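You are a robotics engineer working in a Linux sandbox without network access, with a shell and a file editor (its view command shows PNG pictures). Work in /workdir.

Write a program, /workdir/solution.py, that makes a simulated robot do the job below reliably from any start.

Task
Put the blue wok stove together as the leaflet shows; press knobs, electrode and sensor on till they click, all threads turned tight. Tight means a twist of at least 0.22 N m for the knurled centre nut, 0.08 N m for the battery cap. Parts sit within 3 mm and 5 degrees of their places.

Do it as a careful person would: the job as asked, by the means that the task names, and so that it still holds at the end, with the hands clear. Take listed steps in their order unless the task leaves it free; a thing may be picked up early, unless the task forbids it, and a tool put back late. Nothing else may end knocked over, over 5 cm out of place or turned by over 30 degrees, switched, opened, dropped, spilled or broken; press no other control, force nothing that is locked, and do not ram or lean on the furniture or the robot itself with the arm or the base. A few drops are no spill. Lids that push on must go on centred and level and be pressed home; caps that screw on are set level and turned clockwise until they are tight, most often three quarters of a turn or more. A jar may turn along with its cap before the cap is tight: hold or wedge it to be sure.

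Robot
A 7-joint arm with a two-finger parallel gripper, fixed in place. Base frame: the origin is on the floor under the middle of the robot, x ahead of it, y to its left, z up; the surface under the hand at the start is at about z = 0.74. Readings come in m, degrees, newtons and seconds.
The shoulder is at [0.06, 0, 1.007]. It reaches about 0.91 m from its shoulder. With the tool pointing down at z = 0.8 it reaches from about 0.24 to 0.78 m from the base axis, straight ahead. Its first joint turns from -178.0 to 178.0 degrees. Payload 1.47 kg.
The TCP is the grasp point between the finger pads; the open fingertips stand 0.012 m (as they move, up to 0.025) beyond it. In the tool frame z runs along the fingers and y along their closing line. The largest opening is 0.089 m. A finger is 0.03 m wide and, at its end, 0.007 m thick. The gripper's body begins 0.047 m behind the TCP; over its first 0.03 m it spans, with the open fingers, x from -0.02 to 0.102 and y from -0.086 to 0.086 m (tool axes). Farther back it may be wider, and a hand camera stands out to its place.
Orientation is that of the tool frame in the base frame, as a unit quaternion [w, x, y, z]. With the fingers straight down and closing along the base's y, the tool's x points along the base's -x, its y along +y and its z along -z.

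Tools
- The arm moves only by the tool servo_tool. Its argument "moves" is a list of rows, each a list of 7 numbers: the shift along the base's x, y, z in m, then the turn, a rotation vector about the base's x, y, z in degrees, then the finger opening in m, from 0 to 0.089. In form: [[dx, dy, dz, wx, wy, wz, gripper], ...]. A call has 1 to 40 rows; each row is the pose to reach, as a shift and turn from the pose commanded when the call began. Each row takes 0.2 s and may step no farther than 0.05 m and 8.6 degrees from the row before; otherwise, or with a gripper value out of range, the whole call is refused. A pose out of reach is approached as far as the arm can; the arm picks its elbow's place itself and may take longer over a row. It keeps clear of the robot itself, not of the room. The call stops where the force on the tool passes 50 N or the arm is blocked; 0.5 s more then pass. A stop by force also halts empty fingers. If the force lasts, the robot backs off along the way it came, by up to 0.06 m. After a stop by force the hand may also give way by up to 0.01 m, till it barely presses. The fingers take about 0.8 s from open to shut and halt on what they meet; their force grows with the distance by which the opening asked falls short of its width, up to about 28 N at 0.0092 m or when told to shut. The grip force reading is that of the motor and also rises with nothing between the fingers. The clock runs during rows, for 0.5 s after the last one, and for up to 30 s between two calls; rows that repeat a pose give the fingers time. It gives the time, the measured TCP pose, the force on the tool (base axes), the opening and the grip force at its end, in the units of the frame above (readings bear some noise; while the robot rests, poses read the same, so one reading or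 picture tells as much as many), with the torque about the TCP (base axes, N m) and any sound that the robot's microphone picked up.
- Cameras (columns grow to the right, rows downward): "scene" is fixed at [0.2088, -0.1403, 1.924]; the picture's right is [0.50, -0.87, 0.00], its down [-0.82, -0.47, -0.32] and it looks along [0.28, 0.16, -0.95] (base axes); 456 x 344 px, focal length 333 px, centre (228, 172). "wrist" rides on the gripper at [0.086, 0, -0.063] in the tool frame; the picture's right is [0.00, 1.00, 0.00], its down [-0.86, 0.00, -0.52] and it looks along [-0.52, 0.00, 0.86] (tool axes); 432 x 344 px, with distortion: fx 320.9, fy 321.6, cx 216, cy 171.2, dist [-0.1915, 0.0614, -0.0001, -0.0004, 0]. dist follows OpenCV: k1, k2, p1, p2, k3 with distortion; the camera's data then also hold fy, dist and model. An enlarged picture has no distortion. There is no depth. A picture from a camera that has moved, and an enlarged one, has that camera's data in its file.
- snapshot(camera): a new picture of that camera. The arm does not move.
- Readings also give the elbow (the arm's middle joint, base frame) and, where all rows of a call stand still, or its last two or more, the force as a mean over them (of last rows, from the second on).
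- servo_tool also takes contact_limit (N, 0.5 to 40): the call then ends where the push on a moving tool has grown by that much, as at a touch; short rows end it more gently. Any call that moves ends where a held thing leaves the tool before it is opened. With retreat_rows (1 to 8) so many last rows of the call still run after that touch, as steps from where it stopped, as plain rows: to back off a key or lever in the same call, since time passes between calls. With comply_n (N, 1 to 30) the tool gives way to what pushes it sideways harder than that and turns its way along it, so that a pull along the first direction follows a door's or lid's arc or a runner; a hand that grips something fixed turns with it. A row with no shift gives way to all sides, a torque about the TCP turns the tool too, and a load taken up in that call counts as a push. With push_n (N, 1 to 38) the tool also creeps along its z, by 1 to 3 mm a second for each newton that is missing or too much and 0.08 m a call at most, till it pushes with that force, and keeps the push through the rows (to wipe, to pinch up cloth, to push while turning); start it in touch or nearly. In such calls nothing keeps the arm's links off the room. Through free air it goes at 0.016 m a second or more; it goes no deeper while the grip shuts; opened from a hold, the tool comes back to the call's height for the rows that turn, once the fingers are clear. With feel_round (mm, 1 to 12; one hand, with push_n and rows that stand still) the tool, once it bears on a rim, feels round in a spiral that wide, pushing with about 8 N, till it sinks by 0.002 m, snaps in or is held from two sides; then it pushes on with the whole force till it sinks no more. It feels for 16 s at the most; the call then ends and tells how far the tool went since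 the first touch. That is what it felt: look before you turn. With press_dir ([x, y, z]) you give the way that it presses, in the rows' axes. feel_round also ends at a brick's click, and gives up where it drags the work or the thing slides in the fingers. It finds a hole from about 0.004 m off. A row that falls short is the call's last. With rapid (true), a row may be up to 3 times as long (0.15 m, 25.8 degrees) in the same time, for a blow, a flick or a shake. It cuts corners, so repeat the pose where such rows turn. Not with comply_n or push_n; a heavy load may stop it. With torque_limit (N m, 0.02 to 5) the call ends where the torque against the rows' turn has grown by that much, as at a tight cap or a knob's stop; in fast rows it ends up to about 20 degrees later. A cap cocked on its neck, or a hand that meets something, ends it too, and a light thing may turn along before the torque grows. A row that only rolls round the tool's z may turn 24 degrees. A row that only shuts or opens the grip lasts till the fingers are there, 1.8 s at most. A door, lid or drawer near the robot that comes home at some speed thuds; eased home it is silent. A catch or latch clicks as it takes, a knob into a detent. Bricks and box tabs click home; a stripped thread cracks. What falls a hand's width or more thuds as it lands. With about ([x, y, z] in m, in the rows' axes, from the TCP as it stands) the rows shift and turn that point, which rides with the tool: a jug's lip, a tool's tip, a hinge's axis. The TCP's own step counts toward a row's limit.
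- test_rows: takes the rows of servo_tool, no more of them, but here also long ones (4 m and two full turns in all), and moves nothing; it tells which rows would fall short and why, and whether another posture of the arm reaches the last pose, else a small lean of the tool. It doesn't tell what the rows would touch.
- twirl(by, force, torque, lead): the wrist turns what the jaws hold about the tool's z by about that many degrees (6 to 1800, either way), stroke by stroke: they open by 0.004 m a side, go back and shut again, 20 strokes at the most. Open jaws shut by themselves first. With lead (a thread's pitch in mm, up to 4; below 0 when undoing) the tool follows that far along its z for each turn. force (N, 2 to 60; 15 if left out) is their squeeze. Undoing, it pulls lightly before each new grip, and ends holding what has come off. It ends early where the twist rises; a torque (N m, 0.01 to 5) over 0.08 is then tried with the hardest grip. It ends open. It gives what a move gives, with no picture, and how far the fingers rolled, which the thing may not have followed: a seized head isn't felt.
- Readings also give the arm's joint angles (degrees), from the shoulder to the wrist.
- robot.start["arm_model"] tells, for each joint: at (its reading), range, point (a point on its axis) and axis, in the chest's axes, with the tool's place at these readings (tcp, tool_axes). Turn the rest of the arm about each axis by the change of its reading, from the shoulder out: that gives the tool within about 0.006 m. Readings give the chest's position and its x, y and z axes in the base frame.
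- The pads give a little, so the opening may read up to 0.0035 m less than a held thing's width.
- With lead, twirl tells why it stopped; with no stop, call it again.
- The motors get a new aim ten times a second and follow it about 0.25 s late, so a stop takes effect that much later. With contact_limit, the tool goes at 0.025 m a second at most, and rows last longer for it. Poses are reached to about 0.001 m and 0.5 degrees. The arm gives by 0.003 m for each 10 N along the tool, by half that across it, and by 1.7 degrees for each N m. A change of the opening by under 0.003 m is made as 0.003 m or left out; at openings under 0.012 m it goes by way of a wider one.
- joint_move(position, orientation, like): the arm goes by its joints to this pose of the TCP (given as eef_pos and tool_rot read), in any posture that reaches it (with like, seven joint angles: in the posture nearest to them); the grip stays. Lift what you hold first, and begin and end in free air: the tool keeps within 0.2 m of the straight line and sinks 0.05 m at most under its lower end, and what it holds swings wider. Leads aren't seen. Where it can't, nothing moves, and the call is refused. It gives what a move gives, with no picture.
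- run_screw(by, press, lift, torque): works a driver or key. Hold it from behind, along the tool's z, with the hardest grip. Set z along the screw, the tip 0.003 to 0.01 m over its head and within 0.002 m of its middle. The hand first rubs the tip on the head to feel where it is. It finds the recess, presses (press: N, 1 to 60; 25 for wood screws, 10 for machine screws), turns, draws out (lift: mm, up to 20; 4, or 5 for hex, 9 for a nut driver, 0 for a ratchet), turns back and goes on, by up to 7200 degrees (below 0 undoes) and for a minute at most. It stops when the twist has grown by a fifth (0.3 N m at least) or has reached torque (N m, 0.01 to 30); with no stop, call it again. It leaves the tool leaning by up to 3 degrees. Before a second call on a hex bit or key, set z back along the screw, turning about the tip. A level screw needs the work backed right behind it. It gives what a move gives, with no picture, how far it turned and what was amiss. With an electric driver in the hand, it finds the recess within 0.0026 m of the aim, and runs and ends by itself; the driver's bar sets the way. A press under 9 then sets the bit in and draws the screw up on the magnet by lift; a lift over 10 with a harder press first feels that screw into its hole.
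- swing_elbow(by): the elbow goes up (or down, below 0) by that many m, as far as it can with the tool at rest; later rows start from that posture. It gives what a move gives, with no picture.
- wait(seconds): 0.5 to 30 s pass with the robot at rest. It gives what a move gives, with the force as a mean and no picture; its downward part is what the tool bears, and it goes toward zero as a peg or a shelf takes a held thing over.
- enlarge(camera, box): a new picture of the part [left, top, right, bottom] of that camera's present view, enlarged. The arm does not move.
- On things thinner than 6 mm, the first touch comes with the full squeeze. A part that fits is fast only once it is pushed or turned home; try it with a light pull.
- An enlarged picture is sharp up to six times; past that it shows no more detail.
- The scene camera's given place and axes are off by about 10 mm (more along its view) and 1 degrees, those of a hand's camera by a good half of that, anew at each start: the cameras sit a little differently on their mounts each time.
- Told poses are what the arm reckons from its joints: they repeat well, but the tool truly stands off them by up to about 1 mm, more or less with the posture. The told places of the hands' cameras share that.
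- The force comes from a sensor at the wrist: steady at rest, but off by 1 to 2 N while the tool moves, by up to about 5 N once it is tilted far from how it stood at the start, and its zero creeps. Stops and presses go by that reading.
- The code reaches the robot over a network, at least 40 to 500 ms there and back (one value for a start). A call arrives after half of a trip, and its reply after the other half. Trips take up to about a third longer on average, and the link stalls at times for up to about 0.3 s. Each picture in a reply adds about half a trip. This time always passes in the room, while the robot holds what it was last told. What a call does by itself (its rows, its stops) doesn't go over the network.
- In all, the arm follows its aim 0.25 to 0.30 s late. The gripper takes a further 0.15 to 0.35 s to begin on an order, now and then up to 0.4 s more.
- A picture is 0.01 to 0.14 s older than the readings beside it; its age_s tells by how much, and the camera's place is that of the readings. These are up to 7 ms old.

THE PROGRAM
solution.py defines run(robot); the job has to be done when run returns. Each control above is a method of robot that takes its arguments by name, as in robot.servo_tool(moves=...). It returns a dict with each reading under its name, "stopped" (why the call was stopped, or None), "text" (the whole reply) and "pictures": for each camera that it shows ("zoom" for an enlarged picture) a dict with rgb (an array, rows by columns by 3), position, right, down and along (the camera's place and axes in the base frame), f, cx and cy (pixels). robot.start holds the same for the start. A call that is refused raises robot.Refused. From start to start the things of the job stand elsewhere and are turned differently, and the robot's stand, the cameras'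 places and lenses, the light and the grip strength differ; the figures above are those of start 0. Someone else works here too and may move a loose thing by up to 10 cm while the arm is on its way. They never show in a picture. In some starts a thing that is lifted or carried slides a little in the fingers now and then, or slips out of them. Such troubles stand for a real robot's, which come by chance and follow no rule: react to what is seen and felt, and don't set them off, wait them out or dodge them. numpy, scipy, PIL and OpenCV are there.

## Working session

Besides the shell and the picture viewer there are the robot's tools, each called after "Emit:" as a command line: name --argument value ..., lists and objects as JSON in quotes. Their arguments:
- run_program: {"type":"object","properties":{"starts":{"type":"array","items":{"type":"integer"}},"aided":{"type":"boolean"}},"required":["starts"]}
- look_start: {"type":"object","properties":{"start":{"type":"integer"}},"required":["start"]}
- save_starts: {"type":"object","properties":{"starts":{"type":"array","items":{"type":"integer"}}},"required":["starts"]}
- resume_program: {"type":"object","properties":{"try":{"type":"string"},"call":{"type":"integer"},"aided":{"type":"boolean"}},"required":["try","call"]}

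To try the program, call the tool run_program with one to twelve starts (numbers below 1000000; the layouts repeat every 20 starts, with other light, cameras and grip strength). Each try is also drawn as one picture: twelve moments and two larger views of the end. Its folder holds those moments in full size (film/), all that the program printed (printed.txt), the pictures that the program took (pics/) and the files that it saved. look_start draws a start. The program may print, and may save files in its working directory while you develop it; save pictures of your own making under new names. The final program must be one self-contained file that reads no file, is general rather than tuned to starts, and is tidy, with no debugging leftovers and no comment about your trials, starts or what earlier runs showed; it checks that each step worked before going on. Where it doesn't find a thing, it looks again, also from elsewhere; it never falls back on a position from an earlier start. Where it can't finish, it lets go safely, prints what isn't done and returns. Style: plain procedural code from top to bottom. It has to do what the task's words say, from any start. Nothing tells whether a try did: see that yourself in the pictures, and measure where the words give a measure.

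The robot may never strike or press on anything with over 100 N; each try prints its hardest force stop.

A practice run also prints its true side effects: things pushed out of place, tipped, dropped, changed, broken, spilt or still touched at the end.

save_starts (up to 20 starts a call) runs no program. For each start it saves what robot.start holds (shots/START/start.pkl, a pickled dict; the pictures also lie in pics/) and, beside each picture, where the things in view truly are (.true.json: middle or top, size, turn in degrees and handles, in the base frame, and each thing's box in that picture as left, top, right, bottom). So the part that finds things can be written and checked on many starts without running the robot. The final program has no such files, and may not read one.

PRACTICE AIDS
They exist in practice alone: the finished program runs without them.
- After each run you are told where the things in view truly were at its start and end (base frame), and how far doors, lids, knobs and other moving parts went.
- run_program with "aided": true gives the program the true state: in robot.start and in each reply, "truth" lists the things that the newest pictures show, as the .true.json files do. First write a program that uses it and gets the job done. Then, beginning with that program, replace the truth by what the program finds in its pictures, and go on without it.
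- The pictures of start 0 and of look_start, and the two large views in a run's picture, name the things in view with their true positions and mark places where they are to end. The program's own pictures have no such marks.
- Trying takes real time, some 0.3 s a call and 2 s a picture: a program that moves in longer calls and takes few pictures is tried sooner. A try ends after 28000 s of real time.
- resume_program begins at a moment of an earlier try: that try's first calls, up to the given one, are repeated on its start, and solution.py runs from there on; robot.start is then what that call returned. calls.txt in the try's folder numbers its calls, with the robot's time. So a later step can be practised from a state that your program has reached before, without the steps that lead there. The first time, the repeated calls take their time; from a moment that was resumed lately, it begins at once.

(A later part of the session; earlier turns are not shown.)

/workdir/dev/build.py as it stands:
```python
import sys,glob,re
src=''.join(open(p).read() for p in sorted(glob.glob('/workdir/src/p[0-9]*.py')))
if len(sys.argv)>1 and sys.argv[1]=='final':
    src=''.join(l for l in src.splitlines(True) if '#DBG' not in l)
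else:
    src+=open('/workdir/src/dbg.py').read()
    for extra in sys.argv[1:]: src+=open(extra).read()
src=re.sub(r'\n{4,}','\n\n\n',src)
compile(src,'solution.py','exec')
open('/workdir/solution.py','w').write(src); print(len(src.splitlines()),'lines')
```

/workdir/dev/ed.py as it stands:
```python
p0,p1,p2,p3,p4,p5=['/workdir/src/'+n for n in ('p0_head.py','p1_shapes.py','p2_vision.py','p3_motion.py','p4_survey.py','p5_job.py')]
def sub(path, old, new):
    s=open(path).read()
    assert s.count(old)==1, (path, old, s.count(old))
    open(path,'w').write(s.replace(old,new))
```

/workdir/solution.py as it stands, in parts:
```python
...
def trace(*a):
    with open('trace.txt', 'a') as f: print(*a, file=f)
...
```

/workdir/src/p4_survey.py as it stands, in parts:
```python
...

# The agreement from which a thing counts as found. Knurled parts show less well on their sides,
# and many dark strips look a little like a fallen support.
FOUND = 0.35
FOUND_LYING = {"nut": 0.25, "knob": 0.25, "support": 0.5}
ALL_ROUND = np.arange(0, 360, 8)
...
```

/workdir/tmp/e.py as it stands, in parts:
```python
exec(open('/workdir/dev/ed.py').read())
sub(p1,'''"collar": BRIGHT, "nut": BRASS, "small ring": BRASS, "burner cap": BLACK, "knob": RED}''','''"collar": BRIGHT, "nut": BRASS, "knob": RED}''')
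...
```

```bash
cd /workdir && cat src/p5_job.py
```

```text
# ---------------------------------------------------------------------------------------------
# The parts, and how to hold them
# ---------------------------------------------------------------------------------------------

def part(seat, entry, band, width, wall=0.0, play=6.0, touch=8.0, give=0.0):
    """How a kind of part is handled.

    seat, entry: the height of its foot when it is home, and when it first meets the stove.
    band, width: between which heights over its foot it is gripped, and how wide it is there.
    wall: how far from its axis that is, for a part that is held by its wall.
    play: how much wider the fingers open.
    touch: the force in N that ends its way down.  give: how far it then is still to be driven.
    """
    return SimpleNamespace(seat=seat, entry=entry, band=band, width=width, wall=wall, play=play,
                           touch=touch, give=give)


PARTS = {
    "pan": part(46, 104, (5, 18), 5.6, wall=63, touch=4),
    "collar": part(49, 104, (3, 18), 30),
    "burner": part(67, 104, (17, 28), 35.5),
    "nut": part(95, 104, (3, 14), 33.6, play=9, give=8),
    "large ring": part(79, 116, (6, 26), 16.8, wall=52.6, touch=5),
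    "small ring": part(83, 116, (8, 20), 56, play=4),
    "burner cap": part(109, 116, (2.5, 13), 42),
    "electrode": part(52.3, 64, (22, 42), 13, give=1.5),
    "sensor": part(52.3, 64, (22, 42), 13, give=1.5),
    "shield": part(40, 108, (34, 60), 5.5, wall=94.85, touch=4),
    "support": part(40, 66, (72, 100), 6, touch=5),
    FALLEN: part(40, 66, (58, 74), 20, touch=5),
    "battery": part(40, 72, (35, 50), 14.4),
    "battery cap": part(64, 90, (14, 31), 29.6, play=9, give=4),
    "knob": part(47, 60, (4, 19), 33.4, touch=16),
}
TIGHT = {"nut": 0.32, "battery cap": 0.13}
COVERED = ["pan", "collar", "burner", "nut", "battery"]
PITCH = 2.0
SUPPORT_POISE = -7.0
STROKE = 110
ATTEMPTS = 10
LEANS = (0, 7, -7, 14, -14, 20, -20, 26, -26, 32, -32, 38, 44, 50)
SHIFTS = (0, 6, -6, 10, -10)


def spec_of(name):
    return PARTS[kind_of(name)]


def leaflet_order():
    """The parts in the leaflet's order, each with its place on the stove."""
    order = [(name, pose()) for name in ("pan", "collar", "burner", "nut", "large ring",
                                         "small ring", "burner cap")]
    order += [(name, pose((*place, 0))) for name, place in SOCKETS.items()]
    order += [("shield", pose()), *zip(names_of("support"), SLOTS)]
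    order += [(name, pose((*TUBE, 0))) for name in ("battery", "battery cap")]
    order += [(name, pose((*place, 0))) for name, place in zip(names_of("knob"), VALVES)]
    return {name: raised(place, spec_of(name).seat) for name, place in order}


PLACES = leaflet_order()


def seat_of(name):
    return state.things["stove"].frame @ PLACES[name]


def grip_on(spec, lean, side, shift, cant):
    """The hand's pose in the frame of a part that it holds; no finger goes under the band."""
    middle, angle = np.mean(spec.band), np.radians(lean)
    depth = (middle - spec.band[0] - 16 * abs(np.sin(angle))) / np.cos(angle)
    height = middle + (spec.width / 2 + 7) * abs(np.sin(np.radians(cant)))
    return (pose((shift, side * spec.wall, height), axes=hand_axes(0, lean) @ turn([cant, 0, 0]))
            @ pose((0, 0, depth - fingertips(spec.width))))


def pick_opening(spec):
    return spec.width + 14


def rise_over(name):
    """How far the hand must rise from its grip on a part to be clear of it."""
    return state.things[name].form.height - spec_of(name).band[0] + 25


def cloud_near(frame, without):
    cloud = cloud_without(without)
    return cloud[length(cloud[:, :2] - frame[:2, 3]) < 270]


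def awkwardness(hand, opening, rise, cloud):
    """A cost for coming down to a pose from a height over it; infinite if that cannot be done."""
    if not (reachable(hand) and reachable(raised(hand, rise))):
        return np.inf
    gap = min(clearance(raised(hand, height), opening, cloud) for height in (0, 30))
    if gap < 0.7:
        return np.inf
    roll = abs(wrist_roll(hand) - 180)
    stretch = max(0, 15 - spare_reach(raised(hand, rise + 30)))
    return 20 / min(gap, 16) + roll / 120 + max(0, roll - 140) / 5 + stretch / 5


def grips_for(spec, cants):
    """The ways to hold a part, with a cost for leaning and for a small hold, cheapest first."""
    grips = []
    sides, shifts = ((1, -1), [0]) if spec.wall else ([0], SHIFTS)
    for lean, side, shift, cant in grid(LEANS, sides, shifts, cants):
        grip = grip_on(spec, lean, side, shift, cant)
        x, _, z = apply(inverse(grip), grid([0], [0], np.arange(*spec.band, 0.5))).T
        purchase = 0.5 * np.sum((np.abs(x) < 14.5) & (z < fingertips(spec.width)))
        if purchase >= 4:
            grips.append((abs(lean) / 4 + abs(shift) / 4 + abs(cant) + 20 / purchase, grip))
    return sorted(grips, key=lambda item: item[0])


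def plan(name, seat, square=False, cants=(0,)):
    """The best hand poses for taking a part and for putting it at a seat, or None."""
    thing, spec = state.things[name], spec_of(name)
    near_thing, near_seat = cloud_near(thing.frame, name), cloud_near(seat, name)
    spins = [pose(yaw=yaw) for yaw in range(0, 360, 5)]
    if is_flat(name):
        spins = [pose((SUPPORT_POISE, 0, 0), yaw) for yaw in (0, 180)]
    best, best_cost = None, np.inf
    for cost, grip in grips_for(spec, cants)[:1 if square else None]:
        if cost + 5 > best_cost:
            break
        picks, puts = ([frame @ spin @ grip for spin in spins] for frame in (thing.frame, seat))
        pick_costs = np.array([awkwardness(hand, pick_opening(spec), rise_over(name), near_thing)
                               for hand in picks])
        if np.isinf(pick_costs).all():
            continue
        rise = spec.entry - spec.seat + 25
        put_costs = [awkwardness(hand, spec.width + spec.play, rise, near_seat) for hand in puts]
        if square:
            put_costs = np.mean([np.roll(put_costs, n) for n in range(STROKE // 5 + 1)], 0)
        costs = cost + pick_costs[:, None] + put_costs
        if is_flat(name):
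            costs[~np.eye(2, dtype=bool)] = np.inf
        if costs.min() < best_cost:
            i, j = np.unravel_index(costs.argmin(), costs.shape)
            best, best_cost = (picks[i], puts[j]), costs.min()
            info = (round(np.degrees(np.arcsin(-grip[0, 2]))), np.sign(grip[1, 3]), round(apply(inverse(grip), [0, 0, np.mean(spec.band)])[0]), round(wrist_roll(picks[i])), round(wrist_roll(puts[j])), round(clearance(picks[i], pick_opening(spec), near_thing), 1), round(clearance(puts[j], spec.width + spec.play, near_seat), 1))  #DBG
    trace('  plan', name, best and [float(x) for x in info], round(best_cost, 1))  #DBG
    return best


def free_spots(name):
    """Poses on the table for a part to stand at, first those most clear and in easy reach."""
    thing = state.things[name]
    places = grid(spread(700, 15), spread(700, 15)) + SHOULDER[:2]
    table_top = cv2.convexHull(state.first_places)
    places = places[[cv2.pointPolygonTest(table_top, tuple(place), False) > 0 for place in places]]
    room = cKDTree(cloud_without(name)[:, :2]).query(places)[0] - thing.form.radius
    costs = (3 * np.maximum(90 - room, 0) + np.abs(length(places - SHOULDER[:2]) - 450) / 2
             + length(places - thing.frame[:2, 3]) / 10)
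    return [pose((*place, TABLE)) for place in places[np.argsort(costs)[:150]]]


# ---------------------------------------------------------------------------------------------
# Picking up and putting down
# ---------------------------------------------------------------------------------------------

def lose_sight_of(name):
    """Forget where a thing is, but keep where to look for it first."""
    state.last_seen = state.things.pop(name).frame[:3, 3]
    trace('  LOST', name, state.last_seen, peek(name))  #DBG


def go_beside(name, frame):
    """Bring the camera to where it sees the face of a support."""
    middle = apply(frame, state.things[name].form.middle)
    hand = min((viewpoint(middle, 230, heading(frame[:3, 0]) + side, 0) for side in (90, -90)),
               key=lambda hand: abs(wrist_roll(hand) - 180) - 2 * min(0, spare_reach(hand)))
    travel(within_reach(hand))


def inspect(name, seat):
    """Measure how a part stands at a seat, where it may lean or ride up; tells if it is there."""
    thing, flat = state.things[name], is_flat(name)
    thing.frame = seat
    shot = look_at(name, 14)
    others = neighbours(name, seat)
    guesses = [seat @ step([0, 0, 0, 0, angle, 0]) for angle in spread(15 if flat else 0, 1)]
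    found = []
    for heights in ([0], range(4, 16, 2 if flat else 1)):
        shifts = grid(spread(5 if flat else 3, 1), spread(3, 1), heights) @ seat[:3, :3].T
        frame = best_pose(thing.form, guesses, [shot], others, shifts)
        frame = fit(thing.form, frame, [shot], (2, 2, 0, 2, 2, 1 if flat else 0), others)
        found.append((frame, agreement(thing.form, frame, [shot], others)[0]))
    home, riding = found
    thing.frame, score = riding if riding[1] > 1.15 * home[1] + 0.02 else home
    trace('  ended' if length((seat - seat_of(name))[:3, 3]) < 5 else '  side', apply(thing.frame, thing.form.middle) - apply(seat, thing.form.middle), round(tilt(thing.frame), 1), round(score, 2), truth_gap(name, thing.frame))  #DBG
    keep(shot, name + ' ended', [(thing.form, thing.frame)])  #DBG
    return score > 0.25


def inspect_from_behind(name, seat):
    """Take a second look at a part, from the other side."""
    middle = apply(seat, state.things[name].form.middle)
    hands = [viewpoint(middle, 250, hand_yaw(state.hand) + angle, 0) for angle in (180, 120, -120)]
    hand = next(filter(reachable, hands), None)
    return hand is not None and travel(hand) and inspect(name, seat)


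def take_hold(name, hand):
    """Come down on a part, see exactly where it is, and shut the fingers on it."""
    thing, spec = state.things[name], spec_of(name)
    grip = inverse(thing.frame) @ hand
    state.asked = pick_opening(spec)
    if is_flat(name) and tilt(thing.frame) < 1:
        go_beside(name, thing.frame)
        if not inspect(name, thing.frame):
            return False
    if not travel(raised(thing.frame @ grip, rise_over(name))):
        return False
    shot = look_at(name)
    others = neighbours(name, thing.frame)
    if is_flat(name):
        frame = fit(thing.form, thing.frame, [shot], (0, 2, 0, 0, 0, 2), others)
    else:
        yaws = spread(12, 3) if has_toppled(thing.frame) else (0,)
        frame, _ = settle(thing.form, thing.frame, [shot], others, 5, 0.7, yaws)
    score = agreement(thing.form, frame, [shot], others)[0]
    trace('  hover', vec(inverse(thing.frame) @ frame)[[0, 1, 5]], round(score, 2), truth_gap(name, frame))  #DBG
    keep(shot, name + ' hover', [(thing.form, frame)])  #DBG
    if score < 0.2:
        return False
    thing.frame, hand = frame, frame @ grip
    move_exactly(raised(hand, rise_over(name) - 20))
    move(hand, 4, contact_limit=7)
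    trace('  down', vec(inverse(hand) @ state.hand), state.force)  #DBG
    if arrived(hand, 3):
        state.slipped = False
        set_opening(0)
        state.shut_on = state.opening
        trace('  shut', round(state.opening, 1), state.force)  #DBG
        if holding() and abs(state.opening - spec.width) < 4:
            return True
    let_go(name)
    return False


def let_go(name, play=None):
    spec = spec_of(name)
    set_opening(max(spec.width, state.opening if holding() else 0) + (play or spec.play))
    if name == FALLEN:
        move(state.hand @ pose((0, 0, -20)), 5)
    move(within_reach(raised(state.hand, rise_over(name))), 10)


def pads():
    return state.hand @ pose((0, 0, 15))


def grasp(name, hand):
    """Take hold of a part, and note how it sits in the fingers."""
    if not take_hold(name, hand):
        lose_sight_of(name)
        return False
    thing = state.things[name]
    state.taken_from = thing.frame
    if is_flat(name):
        in_hand = inverse(state.hand) @ thing.frame
        face = [0, np.sign(in_hand[1, 1]), 0]
        up = in_hand[:3, 2] * [1, 0, 1] / length(in_hand[[0, 2], 2])
        state.in_hand = pose(in_hand[:3, 3] * [1, 0, 1], axes=np.c_[np.cross(face, up), face, up])
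    else:
        shot = look_at(name)
        others = neighbours(name, thing.frame)
        dragged = 8 if spec_of(name).wall else 2
        thing.frame, _ = settle(thing.form, thing.frame, [shot], others, dragged, 0.5)
        state.in_hand = inverse(state.hand) @ thing.frame
        seen, _ = fit_held(name, shot, thing.frame)
        state.seen_in_hand = inverse(state.hand) @ seen
        score = _  #DBG
        trace('  held', vec(inverse(state.taken_from) @ thing.frame)[:2], 'free', vec(state.seen_in_hand @ inverse(state.in_hand)), round(score, 2))  #DBG
        keep(shot, name + ' held', [(thing.form, thing.frame)])  #DBG
    return True


def comes_free(height, force):
    """Lift what is held, unless it is fast; then the hand goes back to where it was."""
    begin = state.hand
    stopped = move(raised(begin, height), height / 7, contact_limit=force)["stopped"]
    fast = holding() and bool(stopped or state.hand[2, 3] < begin[2, 3] + height / 2)
    if fast:
        trace('  fast after', round(state.hand[2, 3] - begin[2, 3], 1), state.force)  #DBG
        move(begin, 2, contact_limit=force + 5)
    return not fast


def still_held(name):
    """Whether a part is still between the fingers."""
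    state.things[name].frame = state.hand @ state.in_hand
    if not holding():
        lose_sight_of(name)
    return holding()


def fit_held(name, shot, guess):
    """The pose near a guess, and its agreement, of a part that can slide between the pads."""
    form = state.things[name].form
    others = neighbours(name, guess)
    frame = fit(form, guess, [shot], (3, 1, 3, 1, 3, 1), others, pads(), reaches=(8, 5, 3, 2))
    return frame, float(agreement(form, frame, [shot], others)[0])


def measure_slide(name, view):
    """See how far a part has slid in the fingers since it was last looked at."""
    thing = state.things[name]
    before = state.hand @ state.seen_in_hand
    swung = [pads() @ step([0, 0, 0, 0, angle, 0]) @ inverse(pads()) @ before
             for angle in spread(12, 3)]
    shifts = grid(spread(7, 0.7), [0], np.arange(-4, 15, 0.7)) @ state.hand[:3, :3].T
    thing.frame = best_pose(thing.form, swung, [view], neighbours(name, before), shifts)
    shot = look(np.vstack([apply(frame, thing.form.hull) for frame in (before, thing.frame)]), 8)
    unmoved, slid = fit_held(name, shot, before), fit_held(name, shot, thing.frame)
    seen = slid[0] if slid[1] > 1.1 * unmoved[1] + 0.02 else unmoved[0]
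    slide = inverse(state.hand) @ seen @ inverse(state.seen_in_hand)
    if length((seen - before)[:3, 3]) > 0.8 or length(turn_between(before, seen)) > 0.8:
        state.in_hand, state.seen_in_hand = slide @ state.in_hand, slide @ state.seen_in_hand
    thing.frame = state.hand @ state.in_hand
< truncated lines 323-371 >
...seat, depth, give=0.0):
    """Let a held part down to a seat, trying all round it if the part meets a rim.

    The camera sees only the edge of a held support and cannot tell how far it has slid, so that
    counts as seated as soon as its foot is surely under the rim.
    """
    unseen_slide, slack = (28, depth - 2) if is_flat(name) else (0, 2.5)
    for attempt, aim in enumerate(feeling_pattern(name, seat)):
        if attempt and not is_flat(name):
            measure_slide(name, look())
        hand = hand_for(name, aim)
        move_exactly(raised(hand, depth + 3 + unseen_slide))
        for _ in range(2):
            if not holding() or state.hand[2, 3] < hand[2, 3] + give + 2.5:
                break
            move(raised(hand, -4), 2, contact_limit=spec_of(name).touch)
        height = state.hand[2, 3] - hand[2, 3] - give
        trace('  lowered', np.round((inverse(seat) @ aim)[:3, 3], 1) + 0.0, vec(inverse(hand) @ state.hand)[:2], round(height, 1), state.force)  #DBG
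        if not still_held(name):
            return False
        if height < slack:
            return True
        move(raised(state.hand, hand[2, 3] + depth + 6 + unseen_slide - state.hand[2, 3]), 5)
    return False


def set_down(name, seat, hand):
    """Put a held part on the table or back in its stand, and let go of it."""
    in_stand = seat[2, 3] > TABLE + 4 and not has_toppled(seat)
    if not (grip_unchanged() and carry(name, hand, 22 if in_stand else 6)):
        if holding():
            ease_down(name, hand)
        return
    if not is_flat(name):
        measure_slide(name, look())
    if not (in_stand and lower(name, seat, 22)) and holding():
        hand = hand_for(name, seat)
        move_exactly(raised(hand, max(10, state.hand[2, 3] - hand[2, 3] - 18)))
        move(raised(hand, -4), 2, contact_limit=spec_of(name).touch)
    if name in state.things and still_held(name):
        let_go(name)
        remember(name, seat)


def ease_down(name, hand):
    """Lower a part that hangs askew in the fingers until it touches, and let go of it there."""
    trace('  EASE DOWN', state.opening)  #DBG
    hanging = 2 * state.things[name].form.radius
    if length((state.hand - hand)[:2, 3]) > 10:
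        state.in_hand, state.shut_on = pose((0, 0, hanging)) @ state.in_hand, state.opening
        travel(raised(hand, hanging + 20), name)
    move(raised(state.hand, hand[2, 3] - state.hand[2, 3]), 5, contact_limit=10)
    state.things[name].frame = hand @ state.in_hand
    let_go(name, play=25)
    lose_sight_of(name)


def transfer(name, seat, pick, put):
    """Take a part with the hand at one pose, and set it down at a seat with the hand at another."""
    if grasp(name, pick):
        if not comes_free(35, 15):
            let_go(name)
        elif still_held(name):
            set_down(name, seat, put)


def bring_nearer(name):
    """Move a part to where the hand can take it squarely."""
    spot = free_spots(name)[0]
    hands = plan(name, spot, cants=(0, 3, -3, 5, -5))
    if hands:
        transfer(name, spot, *hands)


def hand_on_table(name, frame, side, lean):
    """The hand's pose on a toppled part, with the fingertips' lowest point just over the table.

    That point keeps far enough from the part's foot for the fingers not to reach much past it.
    """
    spec, hand = spec_of(name), pose(axes=hand_axes(heading(frame[:3, 2]) + side, lean))
    x, y, _ = apply(frame, [0, 0, max(np.mean(spec.band), 18.5)])
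    lowest = apply(hand, [-16 * np.sign(lean), 0, fingertips(spec.width)])
    return pose([x, y, TABLE + 1.5] - lowest) @ hand


def stand_up(name, uprights):
    """Stand a toppled part at one of some poses, gripped from over its top on the robot's side.

    A part that does not lie right for this is first laid down so that it does.
    """
    thing, cloud = state.things[name], cloud_without(name)
    frame, top = thing.frame, heading(thing.frame[:3, 2])

    def cost(*hands):
        return sum(awkwardness(hand, pick_opening(spec_of(name)), 45, cloud) for hand in hands)

    def laid(spot, angle=0):
        here = pose((*apply(frame, thing.form.middle)[:2], 0), top)
        return pose((*spot[:2, 3], 0), bearing(spot[:3, 3]) + 180 + angle) @ inverse(here) @ frame

    def best_way(picks, seats):
        ways = [(seat, pick, seat @ inverse(frame) @ pick) for pick in picks for seat in seats]
        way = min(ways, key=lambda way: cost(*way[1:]))
        return way if np.isfinite(cost(*way[1:])) else None

    way = None
    if abs(wrap(top - bearing(frame[:3, 3]))) > 150:
        way = best_way([hand_on_table(name, frame, 0, lean) for lean in (45, 51, 57)], uprights)
    if way is None:
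        spot = min(free_spots(name), key=lambda spot: cost(hand_on_table(name, laid(spot), 0, 51)))
        picks = [hand_on_table(name, frame, side, lean)
                 for side, lean in ((0, 15), (0, 30), (0, -30), (180, -15), (180, 30))]
        way = best_way(picks, [laid(spot)]) or best_way(picks, [laid(spot, 22), laid(spot, -22)])
    trace('  STAND UP', way and (round(tilt(way[0])), way[0][:2, 3], round(180 - tilt(way[1])), round(cost(*way[1:]), 1)), round(wrap(heading(frame[:3, 2]) - bearing(frame[:3, 3]))))  #DBG
    if way:
        transfer(name, *way)


def recover_round_part(name):
    """Stand a toppled probe in its socket, or another round part on the table."""
    if name in SOCKETS:
        place = raised(seat_of(name), spec_of(name).give)
    else:
        place = raised(free_spots(name)[0], 3.5)
    stand_up(name, [place @ pose(yaw=yaw) for yaw in range(0, 360, 10)])
    if name in state.things and name not in SOCKETS and not has_toppled(state.things[name].frame):
        lose_sight_of(name)


def recover_support(name):
    """Stand a fallen support in the rack, or as deep in its own slot as the shield allows."""
    state.things[FALLEN] = state.things.pop(name)
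    in_rack = [state.things["rack"].frame @ place @ pose(yaw=yaw)
               for place in open_rack_places() for yaw in (0, 180)]
    stand_up(FALLEN, in_rack + [raised(seat_of(name), 14)])
    if FALLEN in state.things:
        frame = state.things.pop(FALLEN).frame
        remember(name, seat_of(name) if frame[2, 3] > seat_of(name)[2, 3] else frame)


# ---------------------------------------------------------------------------------------------
# Fitting and fastening
# ---------------------------------------------------------------------------------------------

def put_on_stove(name, hand):
    """Set a held part on its place; it is still held afterwards, unless it has slipped out."""
    spec = spec_of(name)
    depth = spec.entry - spec.seat
    if not carry(name, hand, depth):
        state.stove_in_doubt = grip_unchanged()
        return False
    view = look()
    stove = stove_from_here(view)
    if stove is None:
        return False
    if not is_flat(name):
        measure_slide(name, view)
    if name in TIGHT and off_centre(name):
        return False
    return lower(name, stove @ PLACES[name], depth, spec.give)


def straighten(name):
    """Set a held support that leans in its slot upright, without taking it out."""
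    hand = hand_for(name, seat_of(name))
    move(raised(hand, 6), 2, contact_limit=15)
    move(raised(hand, -4), 2, contact_limit=spec_of(name).touch)
    trace('  STRAIGHTENED', vec(inverse(hand) @ state.hand), state.force)  #DBG
    return still_held(name)


def push_till_click(forces):
    """Push straight down, harder each time, until the part clicks home."""
    begin = state.hand
    for attempt, force in enumerate(forces):
        if not state.clicked:
            if attempt:
                move(raised(begin, 2), 5)
            move(raised(begin, -32), 0.9 if attempt else 1.5, contact_limit=force)
            trace('  pushed', force, round(state.hand[2, 3] - TABLE, 1), state.force)  #DBG
    return state.clicked


def upright_hands(place, opening):
    """The poses all round of a hand that points straight down with its fingertips at a place."""
    return [raised(pose(place, yaw, DOWN), fingertips(opening)) for yaw in range(0, 360, 5)]


def press_knob(name):
    """Press a knob home with the tips of the shut fingers."""
    thing = state.things[name]
    cloud = cloud_near(thing.frame, name)
    hand = min(upright_hands(apply(thing.frame, [0, 0, thing.form.height]), 0),
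               key=lambda hand: awkwardness(raised(hand, -3), 0, 30, cloud))
    set_opening(0)
    return travel(raised(hand, 8)) and push_till_click((36, 40))


def start_thread(name):
    """Turn a held nut or cap under a light push, until a pull shows that its thread has taken."""
    begin = state.hand
    for _ in range(3):
        move(state.hand @ pose(yaw=STROKE), push_n=4, torque_limit=TIGHT[name])
        trace('  started', round(state.hand[2, 3] - begin[2, 3], 1), round(wrap(hand_yaw(begin) - hand_yaw(state.hand))), state.force, state.reply['stopped'])  #DBG
        if not comes_free(7, 9):
            return True
        move_exactly(raised(begin, 2))
    return False


def screw_tight(name):
    """Turn a held nut or cap clockwise, stroke by stroke, until it twice resists the full twist."""
    spec, begin = spec_of(name), state.hand
    if not start_thread(name):
        return False
    begin = raised(begin, state.hand[2, 3] - begin[2, 3])
    left = max(0, apply(state.hand, state.in_hand[:3, 3])[2] - seat_of(name)[2, 3])
    turned_by, stops = 0.0, 0
    for _ in range(round(360 * spec.give / PITCH / STROKE) + 8):
        set_opening(spec.width + spec.play)
        move_exactly(raised(begin, -min(PITCH * turned_by / 360, left)))
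        reply = note(state.robot.twirl(by=STROKE, force=20, torque=TIGHT[name], lead=PITCH))
        turned_by += wrap(hand_yaw(begin) - hand_yaw(state.hand))
        stops = stops + 1 if "torque" in (reply["stopped"] or "") else 0
        if stops == 2:
            break
    set_opening(spec.width + spec.play)
    trace('  screwed', round(turned_by + STROKE), stops, round(left, 1))  #DBG
    return stops == 2


def sits_right(name):
    """Look at a part that has been let go, and tell whether it is at its place."""
    thing = state.things[name]
    if is_flat(name):
        go_beside(name, seat_of(name))
    stove = stove_from_here(look())
    seat = seat_of(name) if stove is None else stove @ PLACES[name]
    if not (inspect(name, seat) or inspect_from_behind(name, seat)):
        lose_sight_of(name)
        return False
    gap = apply(thing.frame, thing.form.middle) - apply(seat, thing.form.middle)
    upright = tilt(thing.frame) < (2 if is_flat(name) else 3.5)
    return length(gap[:2]) < 2.7 and abs(gap[2]) < 3 and upright


def fasten(name):
    """Let go of a part that has been put on, after making it fast in its own way."""
    state.clicked = False
    if name in TIGHT:
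        fast = screw_tight(name)
    else:
        fast = name not in SOCKETS or push_till_click((25, 35))
    if not fast and holding():
        return False
    let_go(name)
    if kind_of(name) == "knob":
        fast = press_knob(name)
        move(raised(state.hand, 25), 10)
        set_opening(60)
    if fast and (name in SOCKETS or kind_of(name) == "knob"):
        state.things[name].frame = seat_of(name)
        return True
    return sits_right(name) and fast


def has_landed_on_seat(name):
    """Whether a part that went missing over its seat has come down on it."""
    seat = seat_of(name)
    if state.last_seen is not None and length(state.last_seen[:2] - seat[:2, 3]) < 30:
        remember(name, seat)
        if not inspect_from_behind(name, seat):
            del state.things[name]
    if name not in state.things: raise Stop(name)  #DBG
    return name in state.things


def fit_part(name):
    """One attempt at taking a part, putting it on the stove and fastening it there."""
    if state.stove_in_doubt and not find_stove_again():
        return False
    if not (locate(name) or has_landed_on_seat(name)):
        return False
    if has_toppled(state.things[name].frame):
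        recover = recover_support if is_flat(name) else recover_round_part
        recover(name)
        return False
    hands = plan(name, seat_of(name), square=name in TIGHT)
    if hands is None:
        bring_nearer(name)
        return False
    if not grasp(name, hands[0]):
        return False
    from_seat = length((state.taken_from - seat_of(name))[:2, 3])
    if is_flat(name) and from_seat < 12:
        placed = straighten(name)
    elif comes_free(35, 15):
        placed = still_held(name) and put_on_stove(name, hands[1])
    else:
        placed = from_seat < 4
    if placed and fasten(name):
        return True
    if holding() and grip_unchanged() and not comes_free(35, 15):
        let_go(name)
    elif name in state.things and state.asked == 0 and still_held(name):
        set_down(name, state.taken_from, hands[0])
    return False


def assemble():
    """Fit the parts in the leaflet's order, as far as that succeeds."""
    for name in PLACES:
        trace('==', name, state.reply['clock'])  #DBG
        if not any(fit_part(name) for _ in range(ATTEMPTS)):
            return
        state.fitted.append(name)


def take_last_look():
    """Look down on the stove, and strike off the parts that should show there but do not."""
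    middle = apply(state.things["stove"].frame, [-50, 0, 50])
    state.asked = WIDE_OPEN
    if travel(within_reach(viewpoint(middle, 420, bearing(middle) + 180, 31.2))):
        shots = [ready(picture) for picture in quarter_pictures()]
        for name in [name for name in state.fitted if name not in COVERED]:
            form, seat = state.things[name].form, seat_of(name)
            _, score = settle(form, seat, shots, neighbours(name, seat), 2, 1)
            trace('  last', name, round(score, 2), vec(inverse(seat) @ _)[:2], truth_gap(name, seat))  #DBG
            if score < 0.1:
                state.fitted.remove(name)


def withdraw():
    """Put down whatever is still held, and take the hand clear."""
    if holding():
        move(raised(state.hand, TABLE + 25 - state.hand[2, 3]), 5, contact_limit=8)
        set_opening(state.opening + 8)
    rise_clear()


def start_up(robot):
    state.robot, state.things, state.fitted = robot, {}, []
    state.offset, state.calibration, state.asked = np.zeros(3), np.eye(4), WIDE_OPEN
    state.last_seen = None
    state.stove_in_doubt = state.clicked = state.slipped = False
    wrist = robot.start["pictures"]["wrist"]
    state.picture_size, state.focal = np.array(wrist["rgb"].shape[1::-1], float), wrist["f"]
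    note(robot.start)


def run(robot):
    start_up(robot)
    try:
        if look_over_table():
            assemble()
    except robot.Refused as refusal:
        print("The robot refused a call:", refusal)
    withdraw()
    if state.fitted:
        take_last_look()
    undone = [name for name in PLACES if name not in state.fitted]
    print("Not done: " + ", ".join(undone) if undone else "The stove is put together.")
    finale()  #DBG
```

```bash
cd /workdir && python3 - <<'E'
exec(open('/workdir/dev/ed.py').read())
sub(p4, '''# The agreement from which a thing counts as found. Knurled parts show less well on their sides,
# and many dark strips look a little like a fallen support.''', '''# The agreement from which a thing counts as found. Squat parts show less well on their sides,
# and many dark strips look a little like a fallen support.''')
sub(p4, 'FOUND_LYING = {"nut": 0.25, "knob": 0.25, "support": 0.5}', 'FOUND_LYING = {"collar": 0.25, "nut": 0.25, "knob": 0.25, "support": 0.5}')
E
grep -n "FOUND_LYING =" src/p4_survey.py; python3 dev/build.py final && python3 dev/lint.py 100; wc -l solution.py; grep -c "DBG\|trace(" solution.py; cp solution.py tmp/solution_run040.py; rm -rf tmp/src_run040; cp -r src tmp/src_run040
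```

```text
9:FOUND_LYING = {"collar": 0.25, "nut": 0.25, "knob": 0.25, "support": 0.5}
2025 lines
undefined set()
state never read set() never set set()
2025 solution.py
0
```

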